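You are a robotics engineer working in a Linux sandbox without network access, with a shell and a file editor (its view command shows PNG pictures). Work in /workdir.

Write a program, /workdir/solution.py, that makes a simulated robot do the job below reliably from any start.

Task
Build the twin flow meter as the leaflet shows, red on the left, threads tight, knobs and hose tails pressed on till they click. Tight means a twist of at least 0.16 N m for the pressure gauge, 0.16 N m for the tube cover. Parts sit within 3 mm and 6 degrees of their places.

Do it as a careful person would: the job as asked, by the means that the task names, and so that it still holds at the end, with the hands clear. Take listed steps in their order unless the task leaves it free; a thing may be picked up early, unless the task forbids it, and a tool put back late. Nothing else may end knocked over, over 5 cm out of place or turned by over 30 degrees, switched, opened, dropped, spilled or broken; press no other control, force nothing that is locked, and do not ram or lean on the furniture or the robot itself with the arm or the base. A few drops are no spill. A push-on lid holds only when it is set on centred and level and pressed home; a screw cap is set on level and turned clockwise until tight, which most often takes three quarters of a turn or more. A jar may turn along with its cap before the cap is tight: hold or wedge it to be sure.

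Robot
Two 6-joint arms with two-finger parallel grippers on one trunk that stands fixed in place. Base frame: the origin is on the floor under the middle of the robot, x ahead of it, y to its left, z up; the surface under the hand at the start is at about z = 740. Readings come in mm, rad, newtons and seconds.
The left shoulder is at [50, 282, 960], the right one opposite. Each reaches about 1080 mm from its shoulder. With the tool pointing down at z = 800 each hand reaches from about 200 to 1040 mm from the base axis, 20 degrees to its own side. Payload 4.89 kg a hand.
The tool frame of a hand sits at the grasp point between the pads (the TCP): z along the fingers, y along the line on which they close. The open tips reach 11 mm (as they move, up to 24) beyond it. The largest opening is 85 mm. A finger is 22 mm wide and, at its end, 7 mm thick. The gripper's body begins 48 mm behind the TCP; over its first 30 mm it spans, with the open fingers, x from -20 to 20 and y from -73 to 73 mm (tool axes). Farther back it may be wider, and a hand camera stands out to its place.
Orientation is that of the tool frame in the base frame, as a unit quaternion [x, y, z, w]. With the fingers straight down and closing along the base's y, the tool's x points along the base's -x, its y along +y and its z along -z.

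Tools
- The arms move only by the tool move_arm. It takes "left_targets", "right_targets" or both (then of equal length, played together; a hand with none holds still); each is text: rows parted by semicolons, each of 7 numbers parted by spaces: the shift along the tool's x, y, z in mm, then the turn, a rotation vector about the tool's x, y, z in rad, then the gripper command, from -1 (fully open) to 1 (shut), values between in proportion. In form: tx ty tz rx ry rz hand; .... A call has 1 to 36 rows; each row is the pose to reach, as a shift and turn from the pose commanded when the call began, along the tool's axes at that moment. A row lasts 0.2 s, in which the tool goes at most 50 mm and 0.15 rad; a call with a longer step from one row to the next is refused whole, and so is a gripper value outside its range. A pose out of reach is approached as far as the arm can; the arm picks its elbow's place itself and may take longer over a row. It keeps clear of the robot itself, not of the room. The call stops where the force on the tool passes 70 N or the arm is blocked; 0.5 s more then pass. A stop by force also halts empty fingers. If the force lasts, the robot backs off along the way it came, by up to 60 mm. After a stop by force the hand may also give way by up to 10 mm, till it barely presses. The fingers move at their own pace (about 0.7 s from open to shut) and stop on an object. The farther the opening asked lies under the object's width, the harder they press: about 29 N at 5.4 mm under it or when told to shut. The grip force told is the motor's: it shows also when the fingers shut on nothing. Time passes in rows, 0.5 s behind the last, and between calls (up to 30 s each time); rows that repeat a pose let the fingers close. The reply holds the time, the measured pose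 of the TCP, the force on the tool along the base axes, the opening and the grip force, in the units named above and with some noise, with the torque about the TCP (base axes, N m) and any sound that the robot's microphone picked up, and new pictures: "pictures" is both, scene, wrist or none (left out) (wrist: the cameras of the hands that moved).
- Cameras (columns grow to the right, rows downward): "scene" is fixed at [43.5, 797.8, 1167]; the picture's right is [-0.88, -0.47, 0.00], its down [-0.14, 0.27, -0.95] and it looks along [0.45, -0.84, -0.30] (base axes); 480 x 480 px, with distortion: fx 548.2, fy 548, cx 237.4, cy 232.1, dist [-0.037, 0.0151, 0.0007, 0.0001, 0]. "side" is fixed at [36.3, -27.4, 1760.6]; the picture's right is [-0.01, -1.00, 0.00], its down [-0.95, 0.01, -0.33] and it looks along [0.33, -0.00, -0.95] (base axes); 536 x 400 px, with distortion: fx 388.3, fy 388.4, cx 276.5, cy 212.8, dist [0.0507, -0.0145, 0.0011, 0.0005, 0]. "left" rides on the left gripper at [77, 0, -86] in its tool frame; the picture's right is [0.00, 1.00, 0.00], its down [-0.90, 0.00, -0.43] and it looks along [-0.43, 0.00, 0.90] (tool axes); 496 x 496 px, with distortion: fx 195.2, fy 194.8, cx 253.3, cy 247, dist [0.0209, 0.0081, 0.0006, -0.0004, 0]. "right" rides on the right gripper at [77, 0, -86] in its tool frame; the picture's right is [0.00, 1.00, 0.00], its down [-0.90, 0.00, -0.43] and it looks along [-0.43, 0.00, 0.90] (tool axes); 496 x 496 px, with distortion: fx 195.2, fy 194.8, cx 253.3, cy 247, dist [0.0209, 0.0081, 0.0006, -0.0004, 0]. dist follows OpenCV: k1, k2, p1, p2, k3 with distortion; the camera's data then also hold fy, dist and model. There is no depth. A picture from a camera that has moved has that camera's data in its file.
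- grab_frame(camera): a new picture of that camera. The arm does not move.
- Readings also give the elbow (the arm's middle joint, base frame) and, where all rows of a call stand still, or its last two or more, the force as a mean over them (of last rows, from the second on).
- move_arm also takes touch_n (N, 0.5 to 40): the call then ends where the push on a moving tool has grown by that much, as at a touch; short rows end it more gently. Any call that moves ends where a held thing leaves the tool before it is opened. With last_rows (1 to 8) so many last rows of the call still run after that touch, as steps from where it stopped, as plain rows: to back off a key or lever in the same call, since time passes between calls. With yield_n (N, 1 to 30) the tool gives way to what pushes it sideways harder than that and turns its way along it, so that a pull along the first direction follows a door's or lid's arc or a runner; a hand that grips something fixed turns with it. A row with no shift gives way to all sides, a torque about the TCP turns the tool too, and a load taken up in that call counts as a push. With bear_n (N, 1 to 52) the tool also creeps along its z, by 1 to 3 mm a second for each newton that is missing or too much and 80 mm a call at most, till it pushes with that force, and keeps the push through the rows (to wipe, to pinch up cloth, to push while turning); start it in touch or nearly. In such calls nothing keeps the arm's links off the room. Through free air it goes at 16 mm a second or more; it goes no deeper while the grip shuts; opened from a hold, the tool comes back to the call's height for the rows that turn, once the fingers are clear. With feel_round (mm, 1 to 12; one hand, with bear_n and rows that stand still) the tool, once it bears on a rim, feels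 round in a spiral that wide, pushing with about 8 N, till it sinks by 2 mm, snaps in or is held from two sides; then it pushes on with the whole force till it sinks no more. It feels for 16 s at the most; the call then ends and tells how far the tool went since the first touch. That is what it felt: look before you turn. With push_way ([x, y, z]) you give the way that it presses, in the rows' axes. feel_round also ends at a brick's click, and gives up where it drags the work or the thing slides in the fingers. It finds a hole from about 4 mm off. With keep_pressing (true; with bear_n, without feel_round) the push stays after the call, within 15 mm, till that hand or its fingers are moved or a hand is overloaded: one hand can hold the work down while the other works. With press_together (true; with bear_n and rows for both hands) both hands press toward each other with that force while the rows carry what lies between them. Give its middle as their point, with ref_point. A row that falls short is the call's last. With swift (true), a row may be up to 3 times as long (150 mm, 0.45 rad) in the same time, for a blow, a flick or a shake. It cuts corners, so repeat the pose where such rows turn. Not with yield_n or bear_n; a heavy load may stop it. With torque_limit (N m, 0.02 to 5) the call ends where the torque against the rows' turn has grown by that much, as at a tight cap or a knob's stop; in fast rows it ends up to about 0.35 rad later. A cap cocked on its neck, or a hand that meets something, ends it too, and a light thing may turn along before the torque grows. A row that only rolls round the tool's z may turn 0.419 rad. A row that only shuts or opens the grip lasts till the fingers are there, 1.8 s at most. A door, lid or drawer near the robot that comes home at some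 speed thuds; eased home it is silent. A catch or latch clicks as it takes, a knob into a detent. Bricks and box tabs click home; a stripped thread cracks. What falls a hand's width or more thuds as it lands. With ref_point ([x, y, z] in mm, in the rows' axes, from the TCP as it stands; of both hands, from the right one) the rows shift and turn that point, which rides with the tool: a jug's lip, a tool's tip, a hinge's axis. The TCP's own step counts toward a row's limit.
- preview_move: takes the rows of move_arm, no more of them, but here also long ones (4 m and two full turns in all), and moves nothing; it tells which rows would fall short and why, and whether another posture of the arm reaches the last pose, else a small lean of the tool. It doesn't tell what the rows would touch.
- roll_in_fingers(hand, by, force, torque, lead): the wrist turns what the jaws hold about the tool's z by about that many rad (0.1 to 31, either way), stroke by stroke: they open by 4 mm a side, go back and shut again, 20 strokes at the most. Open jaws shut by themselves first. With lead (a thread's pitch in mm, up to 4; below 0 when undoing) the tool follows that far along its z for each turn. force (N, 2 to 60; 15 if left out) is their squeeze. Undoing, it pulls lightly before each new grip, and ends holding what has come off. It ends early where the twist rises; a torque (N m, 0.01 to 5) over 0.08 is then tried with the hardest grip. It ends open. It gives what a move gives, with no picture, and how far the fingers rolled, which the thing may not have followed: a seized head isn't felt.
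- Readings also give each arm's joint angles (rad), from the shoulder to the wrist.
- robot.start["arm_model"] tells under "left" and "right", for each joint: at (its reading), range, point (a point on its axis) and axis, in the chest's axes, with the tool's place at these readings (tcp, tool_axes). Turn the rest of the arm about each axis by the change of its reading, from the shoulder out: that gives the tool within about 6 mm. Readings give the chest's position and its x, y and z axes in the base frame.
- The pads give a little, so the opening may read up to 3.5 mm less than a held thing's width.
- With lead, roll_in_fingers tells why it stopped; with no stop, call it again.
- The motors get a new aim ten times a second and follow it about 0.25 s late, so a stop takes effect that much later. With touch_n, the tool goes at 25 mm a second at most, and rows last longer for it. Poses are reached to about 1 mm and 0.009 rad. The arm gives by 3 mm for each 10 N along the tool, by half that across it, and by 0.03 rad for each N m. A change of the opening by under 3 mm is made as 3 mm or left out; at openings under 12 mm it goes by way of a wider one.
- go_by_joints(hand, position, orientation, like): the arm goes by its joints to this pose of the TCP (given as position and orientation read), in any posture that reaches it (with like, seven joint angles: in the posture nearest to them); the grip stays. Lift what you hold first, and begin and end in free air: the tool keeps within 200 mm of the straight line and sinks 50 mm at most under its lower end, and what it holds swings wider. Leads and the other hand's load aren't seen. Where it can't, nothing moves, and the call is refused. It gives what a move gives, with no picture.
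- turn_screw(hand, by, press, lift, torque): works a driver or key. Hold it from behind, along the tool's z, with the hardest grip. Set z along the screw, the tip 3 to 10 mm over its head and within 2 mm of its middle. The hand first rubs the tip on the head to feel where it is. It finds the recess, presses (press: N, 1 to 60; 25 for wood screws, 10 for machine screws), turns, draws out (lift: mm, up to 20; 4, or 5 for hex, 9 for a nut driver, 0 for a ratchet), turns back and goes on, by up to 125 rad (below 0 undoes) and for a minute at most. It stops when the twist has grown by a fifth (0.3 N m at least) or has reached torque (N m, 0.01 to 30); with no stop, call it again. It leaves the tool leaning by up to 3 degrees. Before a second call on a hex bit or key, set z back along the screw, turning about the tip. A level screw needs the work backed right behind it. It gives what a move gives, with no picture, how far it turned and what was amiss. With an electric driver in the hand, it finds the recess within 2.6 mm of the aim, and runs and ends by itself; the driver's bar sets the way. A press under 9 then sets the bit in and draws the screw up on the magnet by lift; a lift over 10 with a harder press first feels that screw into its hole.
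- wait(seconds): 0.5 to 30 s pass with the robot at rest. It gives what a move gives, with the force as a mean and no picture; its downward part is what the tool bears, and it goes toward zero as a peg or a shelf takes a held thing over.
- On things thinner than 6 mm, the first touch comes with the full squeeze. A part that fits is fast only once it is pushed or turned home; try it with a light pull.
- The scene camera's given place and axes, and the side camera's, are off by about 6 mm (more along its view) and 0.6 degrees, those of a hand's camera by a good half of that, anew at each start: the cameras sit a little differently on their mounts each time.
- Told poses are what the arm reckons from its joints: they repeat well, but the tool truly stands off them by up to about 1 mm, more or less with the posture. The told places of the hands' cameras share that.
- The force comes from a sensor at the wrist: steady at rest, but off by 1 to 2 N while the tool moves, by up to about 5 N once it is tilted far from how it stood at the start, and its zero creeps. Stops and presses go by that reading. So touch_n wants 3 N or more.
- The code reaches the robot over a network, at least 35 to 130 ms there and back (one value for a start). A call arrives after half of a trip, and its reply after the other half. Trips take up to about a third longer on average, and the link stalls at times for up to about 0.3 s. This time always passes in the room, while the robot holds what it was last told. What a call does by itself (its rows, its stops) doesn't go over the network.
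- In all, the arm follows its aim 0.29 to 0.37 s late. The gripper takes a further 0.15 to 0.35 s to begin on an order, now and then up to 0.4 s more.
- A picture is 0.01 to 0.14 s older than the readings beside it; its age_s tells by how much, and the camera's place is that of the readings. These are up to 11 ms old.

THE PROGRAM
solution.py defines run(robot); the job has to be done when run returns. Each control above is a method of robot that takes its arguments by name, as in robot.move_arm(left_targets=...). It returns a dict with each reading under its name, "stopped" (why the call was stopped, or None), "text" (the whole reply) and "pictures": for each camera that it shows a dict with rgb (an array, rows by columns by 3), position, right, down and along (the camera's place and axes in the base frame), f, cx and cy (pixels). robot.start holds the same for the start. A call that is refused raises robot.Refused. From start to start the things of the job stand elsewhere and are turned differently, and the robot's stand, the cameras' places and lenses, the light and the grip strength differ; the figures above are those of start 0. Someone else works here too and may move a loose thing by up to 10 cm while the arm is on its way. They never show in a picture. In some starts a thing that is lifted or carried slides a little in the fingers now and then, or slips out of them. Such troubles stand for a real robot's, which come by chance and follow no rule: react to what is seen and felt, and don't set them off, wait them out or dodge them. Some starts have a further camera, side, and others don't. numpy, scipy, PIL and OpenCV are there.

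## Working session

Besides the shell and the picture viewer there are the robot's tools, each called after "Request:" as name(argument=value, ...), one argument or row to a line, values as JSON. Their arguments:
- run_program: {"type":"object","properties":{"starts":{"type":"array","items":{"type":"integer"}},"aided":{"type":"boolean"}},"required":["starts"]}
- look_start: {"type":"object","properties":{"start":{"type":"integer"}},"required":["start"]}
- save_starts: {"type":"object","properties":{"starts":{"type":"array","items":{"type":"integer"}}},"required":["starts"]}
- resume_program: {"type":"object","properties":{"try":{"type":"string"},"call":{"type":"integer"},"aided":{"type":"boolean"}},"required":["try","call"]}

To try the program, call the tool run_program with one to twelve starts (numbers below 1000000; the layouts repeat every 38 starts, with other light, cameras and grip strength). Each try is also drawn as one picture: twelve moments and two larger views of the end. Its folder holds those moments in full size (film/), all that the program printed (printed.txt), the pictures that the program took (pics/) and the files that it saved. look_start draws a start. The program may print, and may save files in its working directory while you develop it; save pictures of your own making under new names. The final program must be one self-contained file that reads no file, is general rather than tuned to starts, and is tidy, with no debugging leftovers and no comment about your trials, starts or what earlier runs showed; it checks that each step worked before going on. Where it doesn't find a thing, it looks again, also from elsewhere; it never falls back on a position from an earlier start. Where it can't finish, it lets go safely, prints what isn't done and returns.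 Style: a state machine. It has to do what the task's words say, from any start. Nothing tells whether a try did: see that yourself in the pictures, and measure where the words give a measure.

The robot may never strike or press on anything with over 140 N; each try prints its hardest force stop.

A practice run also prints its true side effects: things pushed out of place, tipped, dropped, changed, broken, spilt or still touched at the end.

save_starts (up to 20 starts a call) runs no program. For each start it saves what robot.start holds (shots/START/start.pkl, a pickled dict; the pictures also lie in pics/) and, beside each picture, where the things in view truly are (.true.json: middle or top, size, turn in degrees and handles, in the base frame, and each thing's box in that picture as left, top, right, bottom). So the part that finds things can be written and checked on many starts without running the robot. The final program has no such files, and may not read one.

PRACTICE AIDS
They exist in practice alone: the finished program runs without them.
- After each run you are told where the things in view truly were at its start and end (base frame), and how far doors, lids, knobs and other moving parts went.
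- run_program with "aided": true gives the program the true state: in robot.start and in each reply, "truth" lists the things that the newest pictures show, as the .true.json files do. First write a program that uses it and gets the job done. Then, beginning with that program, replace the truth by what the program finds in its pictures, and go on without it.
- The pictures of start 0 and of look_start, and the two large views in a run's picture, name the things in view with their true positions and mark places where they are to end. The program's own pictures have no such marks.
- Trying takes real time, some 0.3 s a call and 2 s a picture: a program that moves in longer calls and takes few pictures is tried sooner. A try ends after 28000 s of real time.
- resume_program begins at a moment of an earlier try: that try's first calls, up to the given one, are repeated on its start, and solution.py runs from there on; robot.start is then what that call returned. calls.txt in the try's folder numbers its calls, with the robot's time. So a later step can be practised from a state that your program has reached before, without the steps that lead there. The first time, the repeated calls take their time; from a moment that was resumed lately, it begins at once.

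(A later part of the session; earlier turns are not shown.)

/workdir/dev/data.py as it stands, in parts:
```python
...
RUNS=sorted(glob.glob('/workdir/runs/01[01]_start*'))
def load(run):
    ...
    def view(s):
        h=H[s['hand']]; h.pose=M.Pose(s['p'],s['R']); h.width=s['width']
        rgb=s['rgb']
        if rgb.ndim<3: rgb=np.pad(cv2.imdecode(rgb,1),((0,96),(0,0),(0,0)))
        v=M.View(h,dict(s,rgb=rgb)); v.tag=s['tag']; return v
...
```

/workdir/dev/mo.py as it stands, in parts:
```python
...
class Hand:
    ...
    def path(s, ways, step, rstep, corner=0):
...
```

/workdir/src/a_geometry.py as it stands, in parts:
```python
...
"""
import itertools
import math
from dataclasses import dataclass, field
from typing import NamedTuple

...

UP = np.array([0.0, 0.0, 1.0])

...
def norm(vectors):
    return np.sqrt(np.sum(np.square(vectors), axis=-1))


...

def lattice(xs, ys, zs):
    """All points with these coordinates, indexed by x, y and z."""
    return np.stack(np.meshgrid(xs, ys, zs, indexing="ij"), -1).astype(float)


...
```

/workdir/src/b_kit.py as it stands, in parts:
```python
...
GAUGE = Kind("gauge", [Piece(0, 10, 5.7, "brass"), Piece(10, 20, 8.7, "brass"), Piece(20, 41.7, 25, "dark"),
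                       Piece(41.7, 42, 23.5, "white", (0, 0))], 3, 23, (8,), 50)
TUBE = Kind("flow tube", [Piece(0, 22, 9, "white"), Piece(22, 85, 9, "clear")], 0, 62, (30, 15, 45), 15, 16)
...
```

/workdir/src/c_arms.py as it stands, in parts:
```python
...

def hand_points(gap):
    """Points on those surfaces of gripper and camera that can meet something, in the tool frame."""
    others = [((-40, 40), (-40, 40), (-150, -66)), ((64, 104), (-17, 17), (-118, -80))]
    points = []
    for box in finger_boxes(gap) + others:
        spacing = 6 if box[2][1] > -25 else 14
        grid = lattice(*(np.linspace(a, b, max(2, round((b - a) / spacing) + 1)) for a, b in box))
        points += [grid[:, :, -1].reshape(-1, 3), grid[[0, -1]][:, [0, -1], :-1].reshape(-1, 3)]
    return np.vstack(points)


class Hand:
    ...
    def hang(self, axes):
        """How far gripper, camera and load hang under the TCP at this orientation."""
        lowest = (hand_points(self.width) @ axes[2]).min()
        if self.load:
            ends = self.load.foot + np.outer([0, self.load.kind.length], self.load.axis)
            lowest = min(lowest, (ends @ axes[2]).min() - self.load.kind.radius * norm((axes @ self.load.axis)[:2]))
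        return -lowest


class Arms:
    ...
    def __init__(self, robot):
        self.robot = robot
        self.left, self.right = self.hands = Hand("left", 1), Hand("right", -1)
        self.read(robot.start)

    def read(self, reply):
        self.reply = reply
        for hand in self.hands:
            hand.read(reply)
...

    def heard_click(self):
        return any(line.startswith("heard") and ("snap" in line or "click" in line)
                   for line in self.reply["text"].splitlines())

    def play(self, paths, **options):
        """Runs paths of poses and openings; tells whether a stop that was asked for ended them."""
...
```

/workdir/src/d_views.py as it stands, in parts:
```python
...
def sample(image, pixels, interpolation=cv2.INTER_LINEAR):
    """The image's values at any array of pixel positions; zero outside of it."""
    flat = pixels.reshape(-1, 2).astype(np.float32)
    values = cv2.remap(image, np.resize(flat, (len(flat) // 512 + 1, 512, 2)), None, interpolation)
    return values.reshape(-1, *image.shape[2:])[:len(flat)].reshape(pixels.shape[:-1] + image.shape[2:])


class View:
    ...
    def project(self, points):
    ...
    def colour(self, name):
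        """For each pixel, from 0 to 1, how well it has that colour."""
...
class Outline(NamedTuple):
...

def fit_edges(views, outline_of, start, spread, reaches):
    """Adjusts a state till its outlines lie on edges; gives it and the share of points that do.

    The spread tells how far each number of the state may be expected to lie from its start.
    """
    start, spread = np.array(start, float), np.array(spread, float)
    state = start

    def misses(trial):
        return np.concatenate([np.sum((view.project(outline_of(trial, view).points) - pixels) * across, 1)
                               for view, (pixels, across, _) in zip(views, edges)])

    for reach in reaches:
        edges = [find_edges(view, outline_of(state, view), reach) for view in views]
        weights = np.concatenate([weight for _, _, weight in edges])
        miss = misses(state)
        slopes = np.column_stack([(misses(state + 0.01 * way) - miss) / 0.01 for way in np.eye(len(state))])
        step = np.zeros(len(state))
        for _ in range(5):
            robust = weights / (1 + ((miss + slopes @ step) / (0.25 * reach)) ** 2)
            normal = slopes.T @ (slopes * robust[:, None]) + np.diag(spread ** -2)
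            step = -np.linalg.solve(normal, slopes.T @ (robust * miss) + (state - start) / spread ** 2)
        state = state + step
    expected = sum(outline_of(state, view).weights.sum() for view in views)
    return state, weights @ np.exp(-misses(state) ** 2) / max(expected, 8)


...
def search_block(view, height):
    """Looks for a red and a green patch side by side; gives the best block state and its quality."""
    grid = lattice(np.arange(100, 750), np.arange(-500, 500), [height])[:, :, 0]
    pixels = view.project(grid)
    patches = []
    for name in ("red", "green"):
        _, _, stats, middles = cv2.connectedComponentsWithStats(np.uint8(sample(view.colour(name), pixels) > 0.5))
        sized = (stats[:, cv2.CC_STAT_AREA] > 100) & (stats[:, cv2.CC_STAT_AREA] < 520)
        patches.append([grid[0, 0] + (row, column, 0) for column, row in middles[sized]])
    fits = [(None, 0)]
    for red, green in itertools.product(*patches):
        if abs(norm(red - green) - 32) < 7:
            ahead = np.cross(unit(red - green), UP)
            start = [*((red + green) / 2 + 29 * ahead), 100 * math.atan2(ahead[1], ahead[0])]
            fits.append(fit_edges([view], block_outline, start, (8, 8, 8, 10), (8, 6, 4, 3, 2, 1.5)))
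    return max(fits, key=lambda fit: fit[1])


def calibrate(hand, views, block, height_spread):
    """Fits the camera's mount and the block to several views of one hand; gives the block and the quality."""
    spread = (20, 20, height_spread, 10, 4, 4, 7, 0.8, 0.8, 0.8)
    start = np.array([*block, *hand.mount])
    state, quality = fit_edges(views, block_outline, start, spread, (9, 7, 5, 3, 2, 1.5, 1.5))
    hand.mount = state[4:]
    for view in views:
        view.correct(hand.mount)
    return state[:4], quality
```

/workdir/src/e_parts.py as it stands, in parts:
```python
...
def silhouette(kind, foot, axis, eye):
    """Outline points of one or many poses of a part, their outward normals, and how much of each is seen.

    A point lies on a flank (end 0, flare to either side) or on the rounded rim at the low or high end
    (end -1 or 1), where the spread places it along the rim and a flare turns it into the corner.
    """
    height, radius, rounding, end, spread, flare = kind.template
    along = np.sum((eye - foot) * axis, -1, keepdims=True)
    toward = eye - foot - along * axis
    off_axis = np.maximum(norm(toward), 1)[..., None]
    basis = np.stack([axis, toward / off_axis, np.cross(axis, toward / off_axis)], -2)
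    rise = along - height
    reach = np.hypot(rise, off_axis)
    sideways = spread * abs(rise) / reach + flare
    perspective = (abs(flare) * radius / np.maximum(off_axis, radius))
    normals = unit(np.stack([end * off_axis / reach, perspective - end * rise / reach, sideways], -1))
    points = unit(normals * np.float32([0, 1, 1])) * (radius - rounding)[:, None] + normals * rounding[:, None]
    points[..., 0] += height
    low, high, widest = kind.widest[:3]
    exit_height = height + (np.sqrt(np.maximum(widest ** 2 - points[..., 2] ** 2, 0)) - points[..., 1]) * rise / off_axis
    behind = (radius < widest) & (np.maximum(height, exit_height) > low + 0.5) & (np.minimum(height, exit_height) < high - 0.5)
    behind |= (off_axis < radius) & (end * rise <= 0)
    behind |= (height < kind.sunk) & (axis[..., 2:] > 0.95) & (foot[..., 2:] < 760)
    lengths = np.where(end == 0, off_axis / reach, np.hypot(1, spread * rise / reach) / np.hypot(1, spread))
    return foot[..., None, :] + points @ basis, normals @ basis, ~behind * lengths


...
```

```bash
cd /workdir; cat dev/collect.py dev/data.py dev/t_find.py dev/t_clutter.py dev/vw.py
```

```text
import sys,os,time,pickle
sys.path.insert(0,'/workdir/dev')
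from main import *
def run(robot):
    A=Arms(robot); L,R=A.hands; log=open('log.txt','w'); shots=[]; T={}
    def look(h,tag):
        r=robot.grab_frame(camera=h.name); p=r['pictures'][h.name]
        for t in r['truth']: T.setdefault((t['name'],tuple(t['centre'])),dict(t,first=len(shots)))['last']=len(shots)
        shots.append(dict(p,rgb=cv2.imencode('.png',p['rgb'][:400])[1],hand=h.name,p=h.pose.place,R=h.pose.axes,width=h.width,tag=tag,time=A.reply['time_s']))
        return View(h,p)
    def both(goals,floor=875): A.travel({h:A.route(h,g,floor) for h,g in goals.items()})
    D=downward()
    both({h:Pose(np.array([430.,150*h.side,1050]),D) for h in A.hands})
    V={h:[look(h,'over')] for h in A.hands}
    fits=[search_block(V[h][0],786) for h in A.hands]; print(fits,file=log,flush=True)
    B=max(fits,key=lambda f:f[1])[0]; O=np.array([*B[:2],786])
    for x,ys in ((45,(180,60,-60,-180)),(195,(-180,-60,60,180))):
        for y in ys:
            both({h:Pose(O+[x,y+150*h.side,160],D) for h in A.hands})
            for h in A.hands: V[h].append(look(h,'survey'))
    blocks={}
    for h in (R,L):
        own=max((search_block(v,786) for v in V[h][:5]),key=lambda f:f[1]); print('own',own,file=log)
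        blocks[h],q=calibrate(h,V[h],own[0],10); print(h.name,blocks[h].round(2),h.mount.round(2),q,A.reply['time_s'],file=log,flush=True)
    park={h:Pose(np.array([O[0]+130,600*h.side,1000]),D) for h in A.hands}
    for h in (R,L):
        o=A.other(h); b=block_pose(blocks[h]); P=b.to_base([-10,0,105])
        A.travel({o:A.route(o,park[o],875),h:A.route(h,Pose(P,downward(180-150*h.side)),875)}); V[h].append(look(h,'roll'))
        both({h:Pose(P,D)}); V[h].append(look(h,'roll'))
        for k in range(0): print('settle',np.round(np.array(robot.grab_frame(camera=h.name)['pictures'][h.name]['position'])-shots[-1]['position'],2),np.round(h.pose.to_local(np.array(shots[-1]['position'])),2),file=log)
        blocks[h],q=calibrate(h,V[h],blocks[h],10); print(h.name,blocks[h].round(2),h.mount.round(2),q,file=log,flush=True)
        b=block_pose(blocks[h]); A.glide(h,Pose(b.to_base([-29,0,24.5+15]),D),gap=0,step=25)
        st=A.glide(h,h.pose.shifted(-UP*28),step=4,touch_n=4); z=h.pose.place[2]-tip_length(0); print('touch',st,z,h.force,h.width,file=log)
        blocks[h][2]=z; blocks[h],q=calibrate(h,V[h],blocks[h],.01); print(h.name,blocks[h].round(2),h.mount.round(2),q,A.reply['time_s'],file=log,flush=True)
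    W={'valve knob':27,'float':10,'hose':17,'gauge':50,'filter':11,'cover':38,'flow tube':18}
    parts=[t for t in T.values() if any(w in t['name'] for w in W)]
    tall=[np.array(t['centre'][:2]) for t in parts if t['foot_top_z'][1]>820]
    try:
      for h in (L,R):
        o=A.other(h)
        for k,t in sorted(enumerate(parts),key=lambda t:t[1]['centre'][1]*h.side):
            c=np.array(t['centre'],float)
            if (c[1]-O[1])*h.side<0: continue
            w=[v for n,v in W.items() if n in t['name']][0]; Rm=downward(180+(k%5-2)*40)
            ztip=max(t['foot_top_z'][1]+12,800,*[860*(norm(c[:2]-q)<95) for q in tall])
            g=Pose(np.array([*c[:2],ztip+tip_length(w+10)]),Rm); up=Pose(np.array([*c[:2],900])-45*Rm[:,0],Rm)
            if not(h.reaches(g) and h.reaches(up)): continue
            A.travel({o:A.route(o,park[o],875),h:A.route(h,up,875,w+10)}); look(h,'above%d'%k)
            A.travel({h:A.route(h,g,875)}); look(h,'near%d'%k)
    except Trouble as e: print(e)
    both({h:h.pose.shifted(UP*30) for h in A.hands})
    pickle.dump(dict(O=O,T=list(T.values()),parts=parts,shots=shots,mount={h.name:h.mount for h in A.hands},block={h.name:blocks[h] for h in A.hands}),open('data.pkl','wb'))
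"offline data: views with the run's final calibration"
import pickle,glob,sys,cv2,numpy as np,json
sys.path.insert(0,'/workdir/dev')
import main as M
RUNS=sorted(glob.glob('/workdir/runs/01[01]_start*'))
def load(run):
    if not run.startswith('/'): run=[r for r in RUNS if r.endswith('start'+run)][0]
    d=pickle.load(open(run+'/data.pkl','rb')); d['run']=run; d['start']=int(run.split('start')[1])
    H={n:M.Hand(n,s) for n,s in (('left',1),('right',-1))}
    for n in H: H[n].mount=d['mount'][n]
    def view(s):
        h=H[s['hand']]; h.pose=M.Pose(s['p'],s['R']); h.width=s['width']
        rgb=s['rgb']
        if rgb.ndim<3: rgb=np.pad(cv2.imdecode(rgb,1),((0,96),(0,0),(0,0)))
        v=M.View(h,dict(s,rgb=rgb)); v.tag=s['tag']; return v
    d['hands']=H; d['view']=view
    d['views']=lambda *tags:[view(s) for s in d['shots'] if s['tag'] in tags]
    u=[t['centre'] for t in d['T'] if t['name']=='flow tube'][0]
    d['trueO']=np.array([u[0]-128,u[1]-110 if (u[1]-110)%50==0 else u[1]+110,786.])
    return d
if __name__=='__main__':
    for r in RUNS:
        d=load(r); print(d['start'],*[((d['block'][n][:3]-d['trueO']).round(1).tolist(),round(d['block'][n][3],2)) for n in ('left','right')],len(d['parts']),[l.split()[-2][:4] for l in open(r+'/log.txt') if l.startswith(('left','right')) and len(l.split()[-1])<6])
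import sys,time; sys.path.insert(0,'/workdir/dev')
from data import *; from main import *
from vw import sheet
K={'pressure gauge':GAUGE,'tube cover':COVER,'red valve knob':RED_KNOB,'green valve knob':GREEN_KNOB,'flow tube':TUBE,'hose tail':TAIL,'sintered filter':FILTER,'red float':RED_FLOAT,'green float':GREEN_FLOAT}
def crop(p,v,size=160):
    o=part_outline(p,v); px=v.project(o.points); c=(px.min(0)+px.max(0))/2; w=max(np.ptp(px,axis=0).max()*0.75,14); k=size/(2*w)
    A=np.array([[k,0,size/2-k*c[0]],[0,k,size/2-k*c[1]]]); im=cv2.warpAffine(np.clip(v.image,0,255).astype(np.uint8),A,(size,size),flags=cv2.INTER_CUBIC)
    for q,wt in zip(px,o.weights):
        if wt>0: cv2.circle(im,tuple(np.round(A@[*q,1]).astype(int)),1,(255,0,255),-1)
    return im
def run(r):
    d=load(r); O=d['trueO']; V=d['views']('survey','roll'); t0=time.process_time()
    grid=O+lattice(np.arange(-130,171,3),np.arange(-360,361,3),np.arange(-43,15,3))
    block=block_pose(np.array([*O,0])); allowed=block_distance(block,grid*[1,1,0]+[0,0,770])>3
    votes=Votes(V,grid); out=[]; ims=[];lab=[]; taken=[]; rows=[]
    for name,kind in K.items():
        T=[t for t in d['parts'] if t['name']==name]; found=[]
        for i,s in enumerate(votes.spots(kind,allowed,24 if kind in(COVER,GAUGE) else 10)):
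            vs=nearest_views(V,s,6)
            if len(vs)<2 or any(o.distance(s)<2 for o in taken): continue
            p=search_pose(kind,s,vs,(739,755)); p=fit_part(p,vs) if p.quality>.25 else p; p.i=i; p.vs=vs
            if all(o.distance(p.middle)>1 for o in taken): found.append(p)
        found.sort(key=lambda p:-p.quality); good=[]
        for t in T:
            c=np.array(t['centre']); near=[p for p in found if norm(p.middle-c)<14]
            if near: p=near[0]; taken.append(p); e=norm(p.middle-c); dl=abs(p.lean-t['tilt']); good.append((p.quality,p.i,e,dl))
            else: good.append((0,99,99,99)); out.append(name+' MISS')
            if near and (e>4 or dl>10): out.append('%s q%.2f e%.1f l%.0f'%(name,p.quality,e,dl)); ims.append(crop(p,p.vs[0])); lab.append('%d %.2f'%(d['start'],p.quality))
        bad=[p for p in found if all(norm(p.middle-t['centre'])>=14 for t in T)]; bq=bad[0].quality if bad else 0
        if bq>min(g[0] for g in good)-0.1: out.append('%s %.2f x%.2f%s l%.0f'%(name,min(g[0] for g in good),bq,(bad[0].middle-O).round().astype(int).tolist(),bad[0].lean)); ims.append(crop(bad[0],bad[0].vs[0])); lab.append('%d x%.2f'%(d['start'],bq))
        rows+=[(kind.name,*g,bq) for g in good]
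    return d['start'],round(time.process_time()-t0,1),out,ims,lab,rows
if __name__=='__main__':
    from multiprocessing import Pool
    cv2.setNumThreads(1)
    R=Pool(2).map(run,sys.argv[1:] or RUNS,1)
    for r in R: print(*r[:2],' | '.join(r[2]))
    rows=sum((r[5] for r in R),[])
    for k in K.values():
        a=np.array([r[1:] for r in rows if r[0]==k.name]); print('%-12s q min %.2f med %.2f rank max %d e med %.1f lean med %.1f false max %.2f'%(k.name,a[:,0].min(),np.median(a[:,0]),a[:,1].max(),np.median(a[:,2]),np.median(a[:,3]),a[:,4].max()))
    sheet(sum((r[3] for r in R),[])[:60],12,'/tmp/a.png',sum((r[4] for r in R),[]))
import sys; sys.path.insert(0,'/workdir/dev')
from t_find import *
def bare(v,boxes):
    im=np.log(cv2.GaussianBlur(v.image,(0,0),1.0)+15)
    rough=norm(cv2.morphologyEx(im,cv2.MORPH_GRADIENT,np.ones((3,3))))
    ch=im-im.mean(2,keepdims=True); m=0
    for g in boxes:
        s=v.shows(g)
        if s.sum()<20: continue
        c=sample(ch,v.project(g[s])); k=sample(v.colour(boxes_names[id(g)]),v.project(g[s]))>.3
        if k.sum()<10: continue
        m=m|(norm(ch-np.median(c[k],0))<0.13)
    return np.float32(m&(rough<0.14)&(v.image.max(2)>45))
ims=[];raw=[]
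for r in ('5','31','155','163','153','167'):
    d=load(r); O=d['trueO']; V=d['views']('survey','roll'); t0=time.process_time()
    boxes=[O+lattice(np.arange(-80,160,8),np.arange(a,b,8),[-36]).reshape(-1,3) for a,b in ((-200,200),(235,600),(-600,-235))]
    boxes_names={id(g):n for g,n in zip(boxes,MATS)}
    B=[bare(v,boxes) for v in V]
    grid=np.float32(O+lattice(np.arange(-80,162,3),np.r_[-450:-234:3,235:451:3],np.arange(-34,80,4)))
    px=[v.project(grid) for v in V]; sh=[sample(v.unhidden,p,cv2.INTER_NEAREST)*(200/norm(grid-np.float32(v.place)))**2 for v,p in zip(V,px)]
    for i,v in enumerate(V):
        e=np.float32(v.place); g=e+(grid-e)*((750-e[2])/(grid[...,2:]-e[2]))-np.float32(O)
        sh[i]=sh[i]*((g[...,0]>-82)&(g[...,0]<162)&(abs(abs(g[...,1])-217.5)>16))
    free=sum(sample(b,p)*s for b,p,s in zip(B,px,sh))/(sum(sh)+1e-6); cnt=sum((x>0)*1 for x in sh)
    gain=np.cumsum((0.45*np.exp(-(grid[...,2]-750)/45)-free)*np.minimum(cnt/3,1)-0.03,2); H=(gain.argmax(2)+1)*4*(gain.max(2)>0.3)
    print(r,time.process_time()-t0,[int(H[(x+80)//3-2:(x+80)//3+3,72+(y-235)//3-2:72+(y-235)//3+3].max()) for x,y in ((110,260),(120,330),(45,310),(-35,317),(5,255))])
    ims.append(cv2.resize(cv2.applyColorMap(np.uint8(H*2),cv2.COLORMAP_TURBO)[::-1,::-1,::-1],None,fx=4,fy=4,interpolation=0))
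    if 0:
        v=nearest_views(V,O+[110,260,0],3)[2]; raw.append(np.uint8(np.clip(v.image*(0.5+0.5*B[V.index(v)][...,None]),0,255))[:324])
sheet(ims+raw,3,'/tmp/a.png')
import pickle,glob,cv2,numpy as np,sys
def load(run,pat='shot_*'):
    return [pickle.load(open(f,'rb')) for f in sorted(glob.glob(f'/workdir/runs/{run}/{pat}.pkl'))]
def sheet(ims,cols,out,lab=True):
    ims=[np.ascontiguousarray(i) for i in ims]
    H=max(i.shape[0] for i in ims); W=max(i.shape[1] for i in ims)
    ims=[cv2.copyMakeBorder(i,0,H-i.shape[0],0,W-i.shape[1],cv2.BORDER_CONSTANT) for i in ims]
    if lab:
        for k,i in enumerate(ims): cv2.putText(i,str(k if lab is True else lab[k]),(3,14),0,0.5,(255,0,255),1)
    while len(ims)%cols: ims.append(ims[0]*0)
    cv2.imwrite(out,np.vstack([np.hstack(ims[i:i+cols]) for i in range(0,len(ims),cols)])[:,:,::-1])
```

```bash
cd /workdir; cat dev/layouts.py; python3 dev/layouts.py | cut -c1-260; ls runs | tail -30
```

```text
import json,glob,numpy as np
NAMES={'red valve knob':'Kr','green valve knob':'Kg','hose tail':'T','sintered filter':'F','pressure gauge':'G','flow tube':'U','red float':'Fr','green float':'Fg','tube cover':'C'}
def layout(s):
    T={}
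    for f in glob.glob(f'/workdir/shots/{s}/pics/*.true.json'):
        for t in json.load(open(f))['things']: T[(t['name'],tuple(t['centre']))]=t
    T=list(T.values())
    u=[t['centre'] for t in T if t['name']=='flow tube'][0]
    O=np.array([u[0]-128,u[1]-110 if (u[1]-110)%50==0 else u[1]+110,786.])
    return O,T
if __name__=='__main__':
  for s in range(38):
    O,T=layout(s); out=[]
    for n,k in NAMES.items():
        for t in T:
            if t['name']==n and k!='U':
                c=np.array(t['centre'])-O
                out.append('%s(%d,%d,%d%s)'%(k,c[0],c[1],t['centre'][2]-740,'' if t['tilt']==0 else ' t%d y%d'%(t['tilt'],t['yaw'])))
    print(s,O[:2].astype(int).tolist(),' '.join(out))
0 [320, -50] Kr(-3,-159,19) Kg(-82,58,19) T(34,146,18 t90 y136) T(117,-46,18 t90 y-70) F(-22,216,9) G(131,54,31) Fg(-58,170,19) C(120,175,61) C(-85,-18,28 t90 y26)
1 [370, 100] Kr(-94,-82,15 t34 y178) Kg(-97,108,14 t27 y-138) T(6,156,18 t90 y51) T(28,-148,18 t90 y112) F(-91,48,9) G(128,-53,31) Fr(-75,-45,19) Fg(87,305,19) C(120,175,61) C(120,-175,61)
2 [320, 50] Kr(-24,-166,19) Kg(-9,137,19) T(58,218,14 t92 y151) T(38,-160,18 t90 y-23) F(53,171,19) G(117,-34,31) Fr(-96,-113,9) Fg(-88,216,9) C(120,175,61) C(120,-175,61)
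3 [370, 0] Kr(-18,-187,19) Kg(-68,162,19) T(149,181,18 t90 y87) T(21,-135,18 t90 y169) F(-13,161,19) G(125,-50,31) Fr(-83,-188,19) Fg(-9,224,9) C(63,189,28 t90 y134) C(77,-174,29 t91 y-125)
4 [370, 0] Kr(-99,-196,9) Kg(-95,72,14 t32 y-74) T(82,163,18 t90 y109) T(29,-159,18 t90 y62) F(-11,172,19) G(122,-24,31) Fr(-25,-133,19) Fg(82,214,9) C(-64,193,28 t90 y-104) C(120,-175,61)
5 [370, 0] Kr(-108,-124,13 t90 y-88) Kg(-40,254,19) T(65,225,17 t100 y-90) T(37,-152,18 t90 y-52) F(90,169,19) G(113,-29,31) Fr(-97,-218,9) Fg(-73,142,19) C(-4,147,29 t91 y161) C(120,-175,61)
6 [320, -100] Kr(-96,-89,14 t35 y82) Kg(-6,149,19) T(82,163,18 t90 y100) T(114,-219,14 t92 y-16) F(68,-162,19) G(107,16,28 t44 y15) Fr(-99,24,9) Fg(12,218,9) C(-52,264,29 t91 y44) C(-16,-175,29 t91 y-43)
7 [320, 0] Kr(-101,-139,9) Kg(-67,235,19) T(60,143,35) T(33,-153,18 t90 y159) F(24,146,19) G(125,0,35) Fr(-73,11,19) Fg(148,-47,19) C(120,175,61) C(120,-175,61)
8 [420, 0] Kr(-81,-118,19) Kg(-108,245,13 t86 y71) T(45,126,18 t90 y7) T(49,-171,18 t90 y8) F(-84,-216,5 t90 y-2) G(120,-36,31) Fr(97,51,19) Fg(85,319,19) C(68,198,29 t91 y-66) C(138,-203,29 t91 y47)
9 [470, 50] Kr(20,-140,19) Kg(6,143,19) T(56,201,18 t90 y53) T(60,-143,35) F(-30,-216,5 t90 y3) G(124,-37,31) Fr(-37,-157,19) Fg(-99,2,9) C(-58,182,28 t90 y-111) C(120,-175,61)
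10 [370, 50] Kr(-47,-142,19) Kg(-83,237,19) T(52,217,14 t92 y-170) T(60,-143,35) F(-92,-44,9) G(125,0,35) Fr(140,-217,5 t90 y-2) Fg(-105,-5,5 t90 y92) C(-21,154,29 t91 y-38) C(15,-192,29 t91 y0)
11 [320, -50] Kr(-29,-154,19) Kg(-99,197,9) T(10,165,18 t90 y-40) T(32,-160,18 t90 y-81) F(-46,140,19) G(107,-22,28 t45 y-61) Fr(-69,-12,19) Fg(92,63,19) C(120,175,61) C(120,-175,61)
12 [420, 100] Kr(-26,-182,19) Kg(-85,219,14 t29 y-116) T(91,158,18 t90 y-13) T(40,-196,18 t90 y-35) F(-75,30,19) G(133,-57,31) Fr(-108,-215,9) Fg(-75,73,19) C(-48,152,29 t91 y-20) C(120,-175,61)
13 [420, 0] Kr(-47,-162,19) Kg(-49,185,19) T(27,193,18 t90 y-69) T(112,-52,18 t90 y-72) F(53,-163,19) G(125,0,35) Fr(9,-146,19) Fg(57,275,19) C(120,175,61) C(144,-259,28 t90 y6)
14 [320, 0] Kr(-96,-83,14 t28 y-146) Kg(-97,144,14 t32 y144) T(60,170,18 t90 y28) T(93,-97,18 t90 y-63) F(89,217,5 t90 y174) G(125,0,35) Fr(72,-155,19) Fg(147,215,9) C(120,175,61) C(-56,-162,29 t91 y163)
15 [420, 50] Kr(-92,-220,14 t29 y-105) Kg(-85,157,19) T(-9,140,18 t90 y30) T(41,-168,18 t90 y1) F(-105,18,9) G(115,49,31) Fr(-21,-212,9) Fg(49,191,19) C(-59,245,28 t92 y151) C(120,-175,61)
16 [320, 0] Kr(-82,-80,19) Kg(-84,235,19) T(-39,158,18 t90 y-105) T(105,-73,18 t90 y127) F(121,-144,19) G(125,0,35) Fr(-106,-142,9) Fg(17,317,19) C(120,175,61) C(-7,-160,29 t91 y34)
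17 [470, -50] Kr(-79,-65,19) Kg(-105,107,13 t86 y81) T(60,143,35) T(93,-108,18 t90 y56) F(-32,-153,19) G(118,-41,31) Fr(41,-166,19) Fg(145,231,19) C(60,216,29 t91 y-89) C(120,-175,61)
18 [370, 0] Kr(-55,-193,19) Kg(-94,131,15 t33 y165) T(85,163,18 t90 y-85) T(32,-160,18 t90 y-110) F(78,-148,19) G(125,0,35) Fr(-21,124,19) Fg(-89,222,9) C(-10,165,29 t91 y-159) C(120,-175,61)
19 [470, -50] Kr(-74,-183,19) Kg(-98,72,14 t28 y-58) T(-39,159,18 t90 y-18) T(33,-147,18 t90 y-110) F(-19,-130,19) G(117,52,31) Fr(-99,8,5 t90 y89) Fg(-100,208,5 t90 y83) C(120,175,61) C(95,-203,29 t91 y-68)
20 [370, 50] Kr(-30,-148,19) Kg(-51,149,19) T(126,151,18 t90 y152) T(41,-218,14 t92 y-14) F(-91,30,9) G(117,-55,31) Fr(45,-135,19) Fg(-92,202,9) C(7,218,24 t91 y98) C(120,-175,61)
21 [370, -100] Kr(-33,-164,19) Kg(-48,220,15 t34 y-126) T(22,164,18 t90 y117) T(105,-38,18 t90 y8) F(-96,-105,9) G(-51,156,31) Fr(42,-144,19) Fg(-74,67,19) C(120,175,61) C(120,-175,61)
22 [320, -50] Kr(-98,-229,14 t25 y-1) Kg(-66,158,19) T(84,70,18 t90 y-94) T(32,-169,18 t90 y-149) F(133,-60,19) G(13,193,31) Fr(-75,-110,19) Fg(-96,211,9) C(120,175,61) C(-20,-191,28 t91 y121)
23 [320, 0] Kr(-80,-158,19) Kg(-72,220,14 t33 y-64) T(60,143,35) T(26,-147,18 t90 y-128) F(-24,-133,19) G(115,-24,31) Fr(-99,10,5 t90 y89) Fg(-98,-88,9) C(120,175,61) C(120,-175,61)
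24 [320, -50] Kr(-95,-149,14 t33 y152) Kg(-96,164,14 t29 y-80) T(100,160,18 t90 y-35) T(2,-165,18 t90 y0) F(-99,-9,9) G(125,0,35) Fr(90,-65,19) Fg(-6,141,19) C(-71,245,29 t91 y-79) C(120,-175,61)
25 [370, 0] Kr(13,-160,19) Kg(-2,199,19) T(60,143,35) T(96,-61,18 t90 y-57) F(-102,-146,9) G(125,0,35) Fr(-72,-214,5 t90 y-174) Fg(15,130,19) C(120,175,61) C(88,-190,28 t91 y174)
26 [320, -50] Kr(67,-201,19) Kg(-97,188,14 t26 y52) T(-29,184,18 t90 y6) T(29,-145,18 t90 y174) F(35,157,19) G(125,0,35) Fr(-78,-80,19) Fg(119,53,19) C(120,175,61) C(120,-175,61)
27 [320, -50] Kr(-94,-116,15 t35 y-146) Kg(-61,174,19) T(123,67,18 t90 y154) T(103,-160,19 t90 y145) F(-91,-14,9) G(125,0,35) Fr(-92,-169,9) Fg(-9,219,5 t90 y-178) C(-82,237,28 t90 y67) C(-27,-195,29 t91 y13)
28 [370, 50] Kr(-36,-155,19) Kg(-94,181,15 t35 y76) T(62,257,18 t90 y17) T(111,-62,18 t90 y26) F(104,-142,19) G(125,0,35) Fr(-88,-219,9) Fg(121,65,19) C(120,175,61) C(41,-188,29 t91 y102)
29 [320, -50] Kr(32,-148,19) Kg(-79,220,14 t30 y-54) T(13,146,18 t90 y-85) T(105,-140,18 t90 y-28) F(-27,224,9) G(121,-25,31) Fr(-99,21,9) Fg(78,218,5 t90 y3) C(120,175,61) C(-86,-89,28 t80 y119)
30 [370, -100] Kr(-83,-109,19) Kg(-46,166,19) T(115,68,18 t90 y-2) T(59,-201,18 t90 y-121) F(131,-61,19) G(125,0,35) Fr(-30,-148,19) C(52,192,28 t90 y-58) C(120,-175,61)
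31 [420, -50] Kr(-24,-150,19) Kg(-22,193,19) T(46,220,9 t90 y79) T(67,-176,18 t90 y64) F(127,31,19) G(-90,83,21 t24 y12) Fr(139,-248,19) Fg(109,146,19) C(116,212,28 t91 y66) C(120,-175,61)
32 [420, 50] Kr(-97,-49,14 t27 y58) Kg(-5,170,19) T(40,247,18 t90 y116) T(21,-147,18 t90 y4) F(-97,-175,5 t90 y94) G(125,29,31) Fr(33,-192,19) Fg(-98,110,5 t90 y89) C(-85,218,23 t89 y-90) C(130,-214,29 t91 y-127)
33 [420, -50] Kr(-10,-189,19) Kg(-49,142,19) T(60,143,35) T(22,-141,18 t90 y168) F(-9,139,19) G(126,29,31) Fr(-107,-73,9) Fg(129,149,19) C(64,225,29 t91 y-65) C(94,-197,29 t91 y-52)
34 [370, 0] Kr(-96,-219,9) Kg(-39,159,19) T(118,32,18 t90 y38) T(19,-151,18 t90 y1) F(12,309,19) G(49,175,31) Fr(93,-135,19) Fg(-92,-16,9) C(120,175,61) C(142,-265,29 t91 y56)
35 [320, -50] Kr(-66,-143,19) Kg(-78,162,19) T(28,150,18 t90 y-83) T(135,-224,14 t92 y-15) F(44,265,19) G(125,0,35) Fr(99,-52,19) Fg(-73,4,19) C(34,200,29 t91 y-177) C(67,-187,28 t90 y51)
36 [370, 100] Kr(-98,-108,9) Kg(-63,194,19) T(40,214,9 t90 y-79) T(47,-162,18 t90 y-26) F(-41,143,19) G(110,25,31) Fr(-71,-23,19) Fg(13,293,19) C(100,200,28 t90 y-65) C(-55,-188,28 t90 y110)
37 [470, 50] Kr(-81,-176,19) Kg(-83,120,19) T(35,148,18 t90 y101) T(143,-164,18 t90 y-70) F(-19,-180,19) G(-55,215,25 t35 y53) Fr(-42,-135,19) Fg(18,310,19) C(56,215,29 t91 y-42) C(134,-37,29 t91 y-136)
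005_start7
006_start1
006_start10
006_start2
006_start5
006_start6
006_start8
007_start7
008_start45
008_start7
008_start83
009_start121
009_start45
009_start7
010_start31
010_start32
010_start5
010_start6
011_start152
011_start153
011_start154
011_start155
011_start156
011_start160
011_start161
011_start162
011_start163
011_start164
011_start166
011_start167
```

View /workdir/start0/pics/000_side.png

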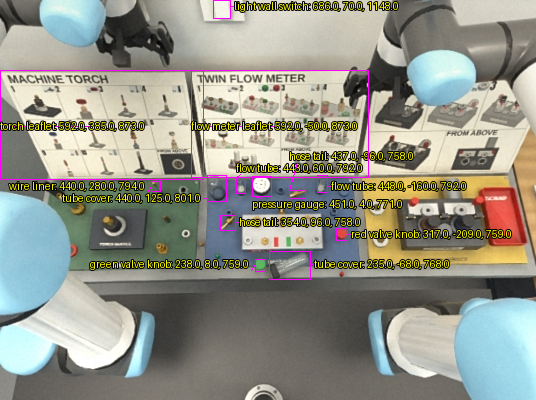

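View /workdir/start0/pics/000_scene.png

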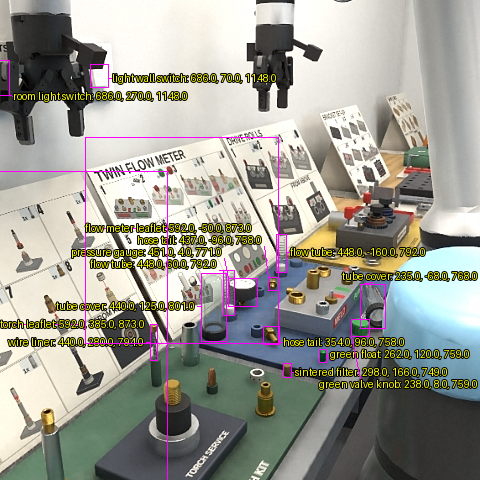

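```bash
cd /workdir; ls runs/009_start121 | head -30; ls runs/009_start121/pics | head -5; grep -h -i -E "felt|feel|heard|stopped|sank|held" runs/00[89]_start*/log.txt runs/00[89]_start*/printed.txt 2>/dev/null | cut -c1-330 | sort | uniq | head -40; head -c 600 runs/009_start121/calls.txt
```

```text
calls.txt
film
film.png
log.txt
pics
printed.txt
shot_001_left.pkl
shot_002_right.pkl
shot_003_left.pkl
shot_004_left.pkl
shot_005_right.pkl
shot_006_left.pkl
shot_007_left.pkl
shot_008_right.pkl
shot_009_left.pkl
shot_010_left.pkl
shot_011_right.pkl
shot_012_left.pkl
shot_013_left.pkl
shot_014_right.pkl
shot_015_left.pkl
shot_016_left.pkl
shot_017_right.pkl
shot_018_left.pkl
shot_019_left.pkl
shot_020_right.pkl
shot_021_left.pkl
solution.py
000_left.json
000_left.png
000_right.json
000_right.png
000_scene.json
 dn 46.2 r [292.2, 88.2, 836.4] F [-4.1, -3.7, 20.5] T [-0.12, 0.05, 0.01] w 7.2 q7 0.899 | None ['heard: snap']
feel 101.3 l [347.9, 66.6, 871.0] F [4.8, -3.0, 7.3] T [-0.27, -0.3, 0.01] w 17.7 q7 0.564 | None ['the left tool went since the first touch: [2.4, 0.9, -1.1]']
feel 125.4 l [342.6, 66.3, 890.9] F [0.6, 0.4, 0.5] T [-0.12, -0.02, 0.0] w 36.4 q7 0.597 | stopped in row 2 (left hand): it sank and bears again, or is held from two sides; the commanded pose is now the measured one ['the left tool went since the first touch: [-3.6, 1.0, -7.3]', 'stopped in row 2 (left hand): it sank and bears 
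feel 71.4 r [291.1, 45.2, 827.4] F [-0.4, -0.5, 1.4] T [0.11, -0.1, -0.02] w 26.9 q7 0.853 | stopped in row 2 (right hand): it sank and bears again, or is held from two sides; the commanded pose is now the measured one ['the right tool went since the first touch: [-3.6, 0.2, -13.2]', 'heard: snap', 'stopped in row 2 (right hand)
touch 11.2 l [340.3, -0.1, 854.9] F [0.5, -0.4, 1.6] T [0.0, 0.03, 0.01] w 50.0 q7 0.721 | stopped in row 4 (left hand): the force on the tool changed by as much as was asked; the commanded pose now lies on the row's line, as far along as the tool got ["stopped in row 4 (left hand): the force on the tool changed by as much as wa
touch 120.0 l [346.1, 65.5, 898.1] F [0.8, -0.1, 0.1] T [0.0, 0.06, 0.02] w 36.4 q7 0.593 | stopped in row 3 (left hand): the force on the tool changed by as much as was asked; the commanded pose now lies on the row's line, as far along as the tool got ["stopped in row 3 (left hand): the force on the tool changed by as much as w
touch 22.1 l [420.4, 24.5, 923.4] F [1.6, 0.4, 0.1] T [-0.03, 0.16, -0.13] w 18.0 q7 0.328 | stopped in row 7 (left hand): the force on the tool changed by as much as was asked (hand on the other arm); the commanded pose now lies on the row's line, as far along as the tool got ["stopped in row 7 (left hand): the force on the too
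touch 82.9 l [344.7, 65.5, 882.3] F [0.6, 0.0, -0.6] T [0.01, 0.14, -0.01] w 18.0 q7 0.59 | stopped in row 3 (left hand): the force on the tool changed by as much as was asked; the commanded pose now lies on the row's line, as far along as the tool got ["stopped in row 3 (left hand): the force on the tool changed by as much as w
turn3 168.5 l [344.1, 66.8, 887.0] F [1.2, 0.3, 0.0] T [-0.01, 0.09, -0.17] w 36.0 q7 1.733 | stopped in row 8 (left hand): the torque grew by the amount asked; the commanded pose is now the measured one ['stopped in row 8 (left hand): the torque grew by the amount asked; the commanded pose is now the measured one']
turn3 54.9 l [339.9, -0.4, 851.2] F [1.1, -0.7, 0.4] T [0.08, 0.1, -0.23] w 50.0 q7 1.639 | stopped in row 9 (left hand): the torque grew by the amount asked; the commanded pose is now the measured one ['stopped in row 9 (left hand): the torque grew by the amount asked; the commanded pose is now the measured one']
turn3 59.8 l [340.5, 0.4, 848.5] F [0.7, 0.1, 0.3] T [-0.03, 0.01, -0.29] w 49.3 q7 1.3 | stopped in row 2 (left hand): the torque grew by the amount asked; the commanded pose is now the measured one ['stopped in row 2 (left hand): the torque grew by the amount asked; the commanded pose is now the measured one']
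1 2.1 s move_arm
2 4.5 s move_arm
3 5.5 s move_arm
4 7.0 s move_arm
5 8.6 s move_arm
6 10.5 s move_arm
7 12.1 s move_arm
8 12.1 s grab_frame
9 12.2 s grab_frame
10 13.4 s move_arm
11 13.5 s grab_frame
12 15.0 s move_arm
13 17.0 s move_arm
14 18.1 s move_arm
15 22.7 s move_arm
16 24.2 s move_arm
17 25.8 s move_arm
18 27.7 s move_arm
19 28.7 s move_arm
20 30.2 s move_arm
21 31.8 s move_arm
22 33.9 s move_arm
23 35.4 s move_arm
24 35.5 s grab_frame
25 35.6 s grab_frame
26 36.8 s move_arm
27 36.8 s grab_frame
28 38.4 s move_arm
29 40.4 s move_arm
30 41.9 s move_arm
31 43.7 s move_arm
32 45.2 s mov
```

```bash
cd /workdir; python3 - <<'EOF'
import re
def sub(path, old, new):
    s=open(path).read(); assert s.count(old)==1,(path,old,s.count(old)); open(path,'w').write(s.replace(old,new))
sub('src/a_geometry.py','import itertools\nimport math\nfrom dataclasses import dataclass, field\nfrom typing import NamedTuple','import heapq\nimport itertools\nimport math\nfrom dataclasses import dataclass\nfrom enum import Enum, auto\nfrom functools import cache, partial\nfrom typing import NamedTuple')
sub('src/a_geometry.py','UP = np.array([0.0, 0.0, 1.0])','AHEAD, LEFT, UP = np.eye(3)')
sub('src/a_geometry.py','''def lattice(''','''def angle_between(axes, other_axes):
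    return math.acos(np.clip((np.sum(axes * other_axes) - 1) / 2, -1, 1))


def lattice(''')
sub('src/b_kit.py','3, 23, (8,), 50)','3, 23, (), 50)')
sub('src/c_arms.py','def hand_points(gap):','@cache\ndef hand_points(gap):')
sub('src/c_arms.py','hand_points(self.width)','hand_points(round(self.width))')
sub('src/c_arms.py','''        self.read(robot.start)

    def read(self, reply):
        self.reply = reply
''','''        self.clicks = 0
        self.read(robot.start)

    def read(self, reply):
        self.reply = reply
        self.clicks += sum(line.startswith("heard") and ("snap" in line or "click" in line)
                           for line in reply.get("text", "").splitlines())
''')
sub('src/c_arms.py','''    def heard_click(self):
        return any(line.startswith("heard") and ("snap" in line or "click" in line)
                   for line in self.reply["text"].splitlines())

''','')
sub('src/e_parts.py',' & (axis[..., 2:] > 0.95) & (foot[..., 2:] < 760)',' & (axis[..., 2:] > 0.95)')
sub('src/d_views.py','''def calibrate(''','''def guess_mount(hand, views, height):
    """From views with the camera on opposite sides of the block, tells the camera's shift from the block's place."""
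    seen = np.array([search_block(view, height).state for view in views])
    rows = [np.hstack([np.eye(3), -view.axes]) for view in views] + [np.eye(3, 6, 3) / 5]
    answer = np.linalg.lstsq(np.vstack(rows), [*seen[:, :3].ravel(), 0, 0, 0])[0]
    hand.mount = hand.mount + [*answer[3:], 0, 0, 0]
    return np.array([*answer[:3], seen[:, 3].mean()])


def calibrate(''')
sub('src/d_views.py','''def fit_edges(''','''class Fit(NamedTuple):
    state: np.ndarray
    quality: float


def fit_edges(''')
sub('src/d_views.py','return state, weights @ np.exp(-misses(state) ** 2) / max(expected, 8)','return Fit(state, weights @ np.exp(-misses(state) ** 2) / max(expected, 8))')
sub('src/d_views.py','fits = [(None, 0)]','fits = [Fit(np.zeros(4), 0)]')
sub('src/d_views.py','key=lambda fit: fit[1])','key=lambda fit: fit.quality)')
sub('src/d_views.py','return state[:4], quality','return Fit(state[:4], quality)')
EOF
bash dev/build.sh
cat > dev/t_cal.py <<'EOF'
import sys; sys.path.insert(0,'/workdir/dev')
from data import *; from main import *
for r in RUNS:
    d=load(r); O=d['trueO']; out=[]
    for n,h in d['hands'].items():
        old=h.mount; h.mount=np.zeros(6)
        V=[v for v in d['views']('over','survey','roll') if v.hand is h]
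        R=[v for v in V if v.tag=='roll']
        qs=[search_block(v,786).quality for v in [V[0]]+R]
        b=guess_mount(h,R,786); g=b[:3]-O
        b,q=calibrate(h,V,b,10); z=b[2]; b[2]=d['block'][n][2]; b,q=calibrate(h,V,b,.01)
        out.append('%s g%s z%.0f %s q%.2f'%(np.round(qs,2),g.round(0),z-786,(b[:3]-O).round(1),q))
    V=d['views']('survey','roll')
    grid=np.float32(lattice(np.arange(O[0]-200,O[0]+300),np.arange(O[1]-350,O[1]+350),[750])[:,:,0])
    px=[v.project(grid) for v in V]; w=[sample(v.unhidden,p,cv2.INTER_NEAREST)*(200/norm(grid-np.float32(v.place)))**8 for v,p in zip(V,px)]
    share=sum(sample(v.colour('blue mat'),p)*x for v,p,x in zip(V,px,w))/(sum(w)+1e-12)
    m=cv2.morphologyEx(np.uint8(share>0.6),cv2.MORPH_OPEN,np.ones((9,9)))
    c=max(cv2.findContours(m,cv2.RETR_EXTERNAL,cv2.CHAIN_APPROX_SIMPLE)[0],key=cv2.contourArea)
    (cy,cx),size,ang=cv2.minAreaRect(c)
    print(d['start'],*out,'mat',np.round([cx-240,cy-350],1),np.round(sorted(size)),round((ang+45)%90-45,1))
EOF
export OMP_NUM_THREADS=1 OPENBLAS_NUM_THREADS=1; python3 dev/t_cal.py
```

```text
31 [0.96 0.87 0.93] g[-0. -1. -8.] z-7 [-0.1 -0.7 -0.5] q0.89 [0.92 0.9  0.84] g[ 0. -0. -1.] z-1 [ 0.5  0.1 -0.7] q0.84 mat [ 0.4 -0.1] [248. 408.] -0.2
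32 [0.96 0.9  0.91] g[-1.  0. -5.] z-5 [-0.7  0.3 -0.6] q0.89 [0.95 0.88 0.9 ] g[-1.  1.  3.] z2 [-1.3  0.8 -0.1] q0.88 mat [-1.   0.5] [250. 409.] 0.0
5 [0.94 0.9  0.88] g[-0. -1. -4.] z-4 [-0.1 -0.7 -0.3] q0.89 [0.95 0.9  0.91] g[ 1. -1.  1.] z1 [ 1.  -0.9 -0.3] q0.87 mat [ 0.8 -0.9] [249. 409.] -0.2
6 [0.95 0.95 0.92] g[ 1. -0. -4.] z-3 [ 0.5 -0.1 -0.5] q0.88 [0.97 0.91 0.93] g[ 0.  1. -1.] z-1 [ 0.2  1.4 -0.6] q0.89 mat [0.5 1. ] [249. 408.] 0.0
152 [0.92 0.91 0.87] g[ 1.  1. -2.] z-1 [ 0.6  0.6 -0.4] q0.87 [0.94 0.91 0.92] g[-2.  1.  3.] z3 [-1.4  1.2 -0.4] q0.88 mat [-0.5  1. ] [248. 409.] 0.2
153 [0.98 0.89 0.9 ] g[ 0. -0. -6.] z-6 [ 0.3 -0.4 -0.4] q0.85 [0.94 0.89 0.92] g[ 1.  1. -0.] z1 [ 1.3  0.8 -0.3] q0.88 mat [1.  0.1] [249. 408.] -0.2
154 [0.92 0.9  0.87] g[ 0. -0.  1.] z0 [ 0.5 -0.2 -0.6] q0.89 [0.91 0.9  0.88] g[ 0.  1. -9.] z-9 [ 0.5  0.9 -0. ] q0.89 mat [0.5 0.5] [249. 407.] 0.0
155 [0.92 0.86 0.87] g[-0. -1. -8.] z-8 [-0.3 -0.7 -0.8] q0.89 [0.95 0.9  0.9 ] g[ 1. -0.  1.] z2 [ 0.8 -0.1 -0.2] q0.87 mat [ 0.8 -0.9] [249. 409.] -0.2
156 [0.95 0.89 0.88] g[-0. -1. -9.] z-7 [-0.1 -0.9 -1.1] q0.87 [0.94 0.92 0.88] g[ 1. -0. -5.] z-5 [ 1.3 -0.   0.1] q0.88 mat [1. 0.] [248. 408.] 0.0
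160 [0.97 0.9  0.87] g[ 0.  0. -8.] z-8 [ 0.5  0.4 -0.6] q0.89 [0.97 0.91 0.9 ] g[1. 1. 1.] z2 [ 0.6  1.4 -0.5] q0.88 mat [0.5 1. ] [249. 408.] 0.0
161 [0.95 0.93 0.89] g[-0. -0.  0.] z-0 [-0.1 -0.4 -0.3] q0.88 [0.95 0.92 0.88] g[-0.  0.  3.] z3 [-0.   0.3 -0.4] q0.88 mat [0.5 0. ] [249. 408.] 0.0
162 [0.96 0.91 0.91] g[-1.  0. -1.] z-1 [-0.7 -0.  -0.3] q0.86 [0.91 0.91 0.88] g[-1. -1. -3.] z-3 [-1.2 -0.6 -0.3] q0.88 mat [-0.5  0. ] [249. 410.] 0.0
163 [0.91 0.9  0.87] g[-1.  1. -4.] z-4 [-0.5  0.5 -0.1] q0.88 [0.93 0.91 0.88] g[-1. -1.  1.] z1 [-0.5 -0.7 -0.4] q0.87 mat [-0.5 -0.5] [249. 409.] 0.0
164 [0.97 0.91 0.89] g[-1.  0. -0.] z-1 [-0.9  0.1 -0.2] q0.89 [0.95 0.91 0.92] g[-1. -1.  5.] z5 [-0.6 -0.8 -0.3] q0.89 mat [-0.5 -0.5] [249. 409.] 0.0
166 [0.96 0.88 0.91] g[ 0. -0.  3.] z3 [ 0.3 -0.4 -0.3] q0.90 [0.94 0.93 0.89] g[1. 0. 4.] z6 [ 1.1  0.4 -0.6] q0.89 mat [ 0.9 -0. ] [249. 409.] -0.2
167 [0.95 0.89 0.92] g[-0.  0. -6.] z-5 [-0.5 -0.2 -0.9] q0.89 [0.94 0.92 0.89] g[0. 0. 3.] z4 [ 0.4  0.2 -0.5] q0.89 mat [0. 0.] [248. 408.] 0.0
```

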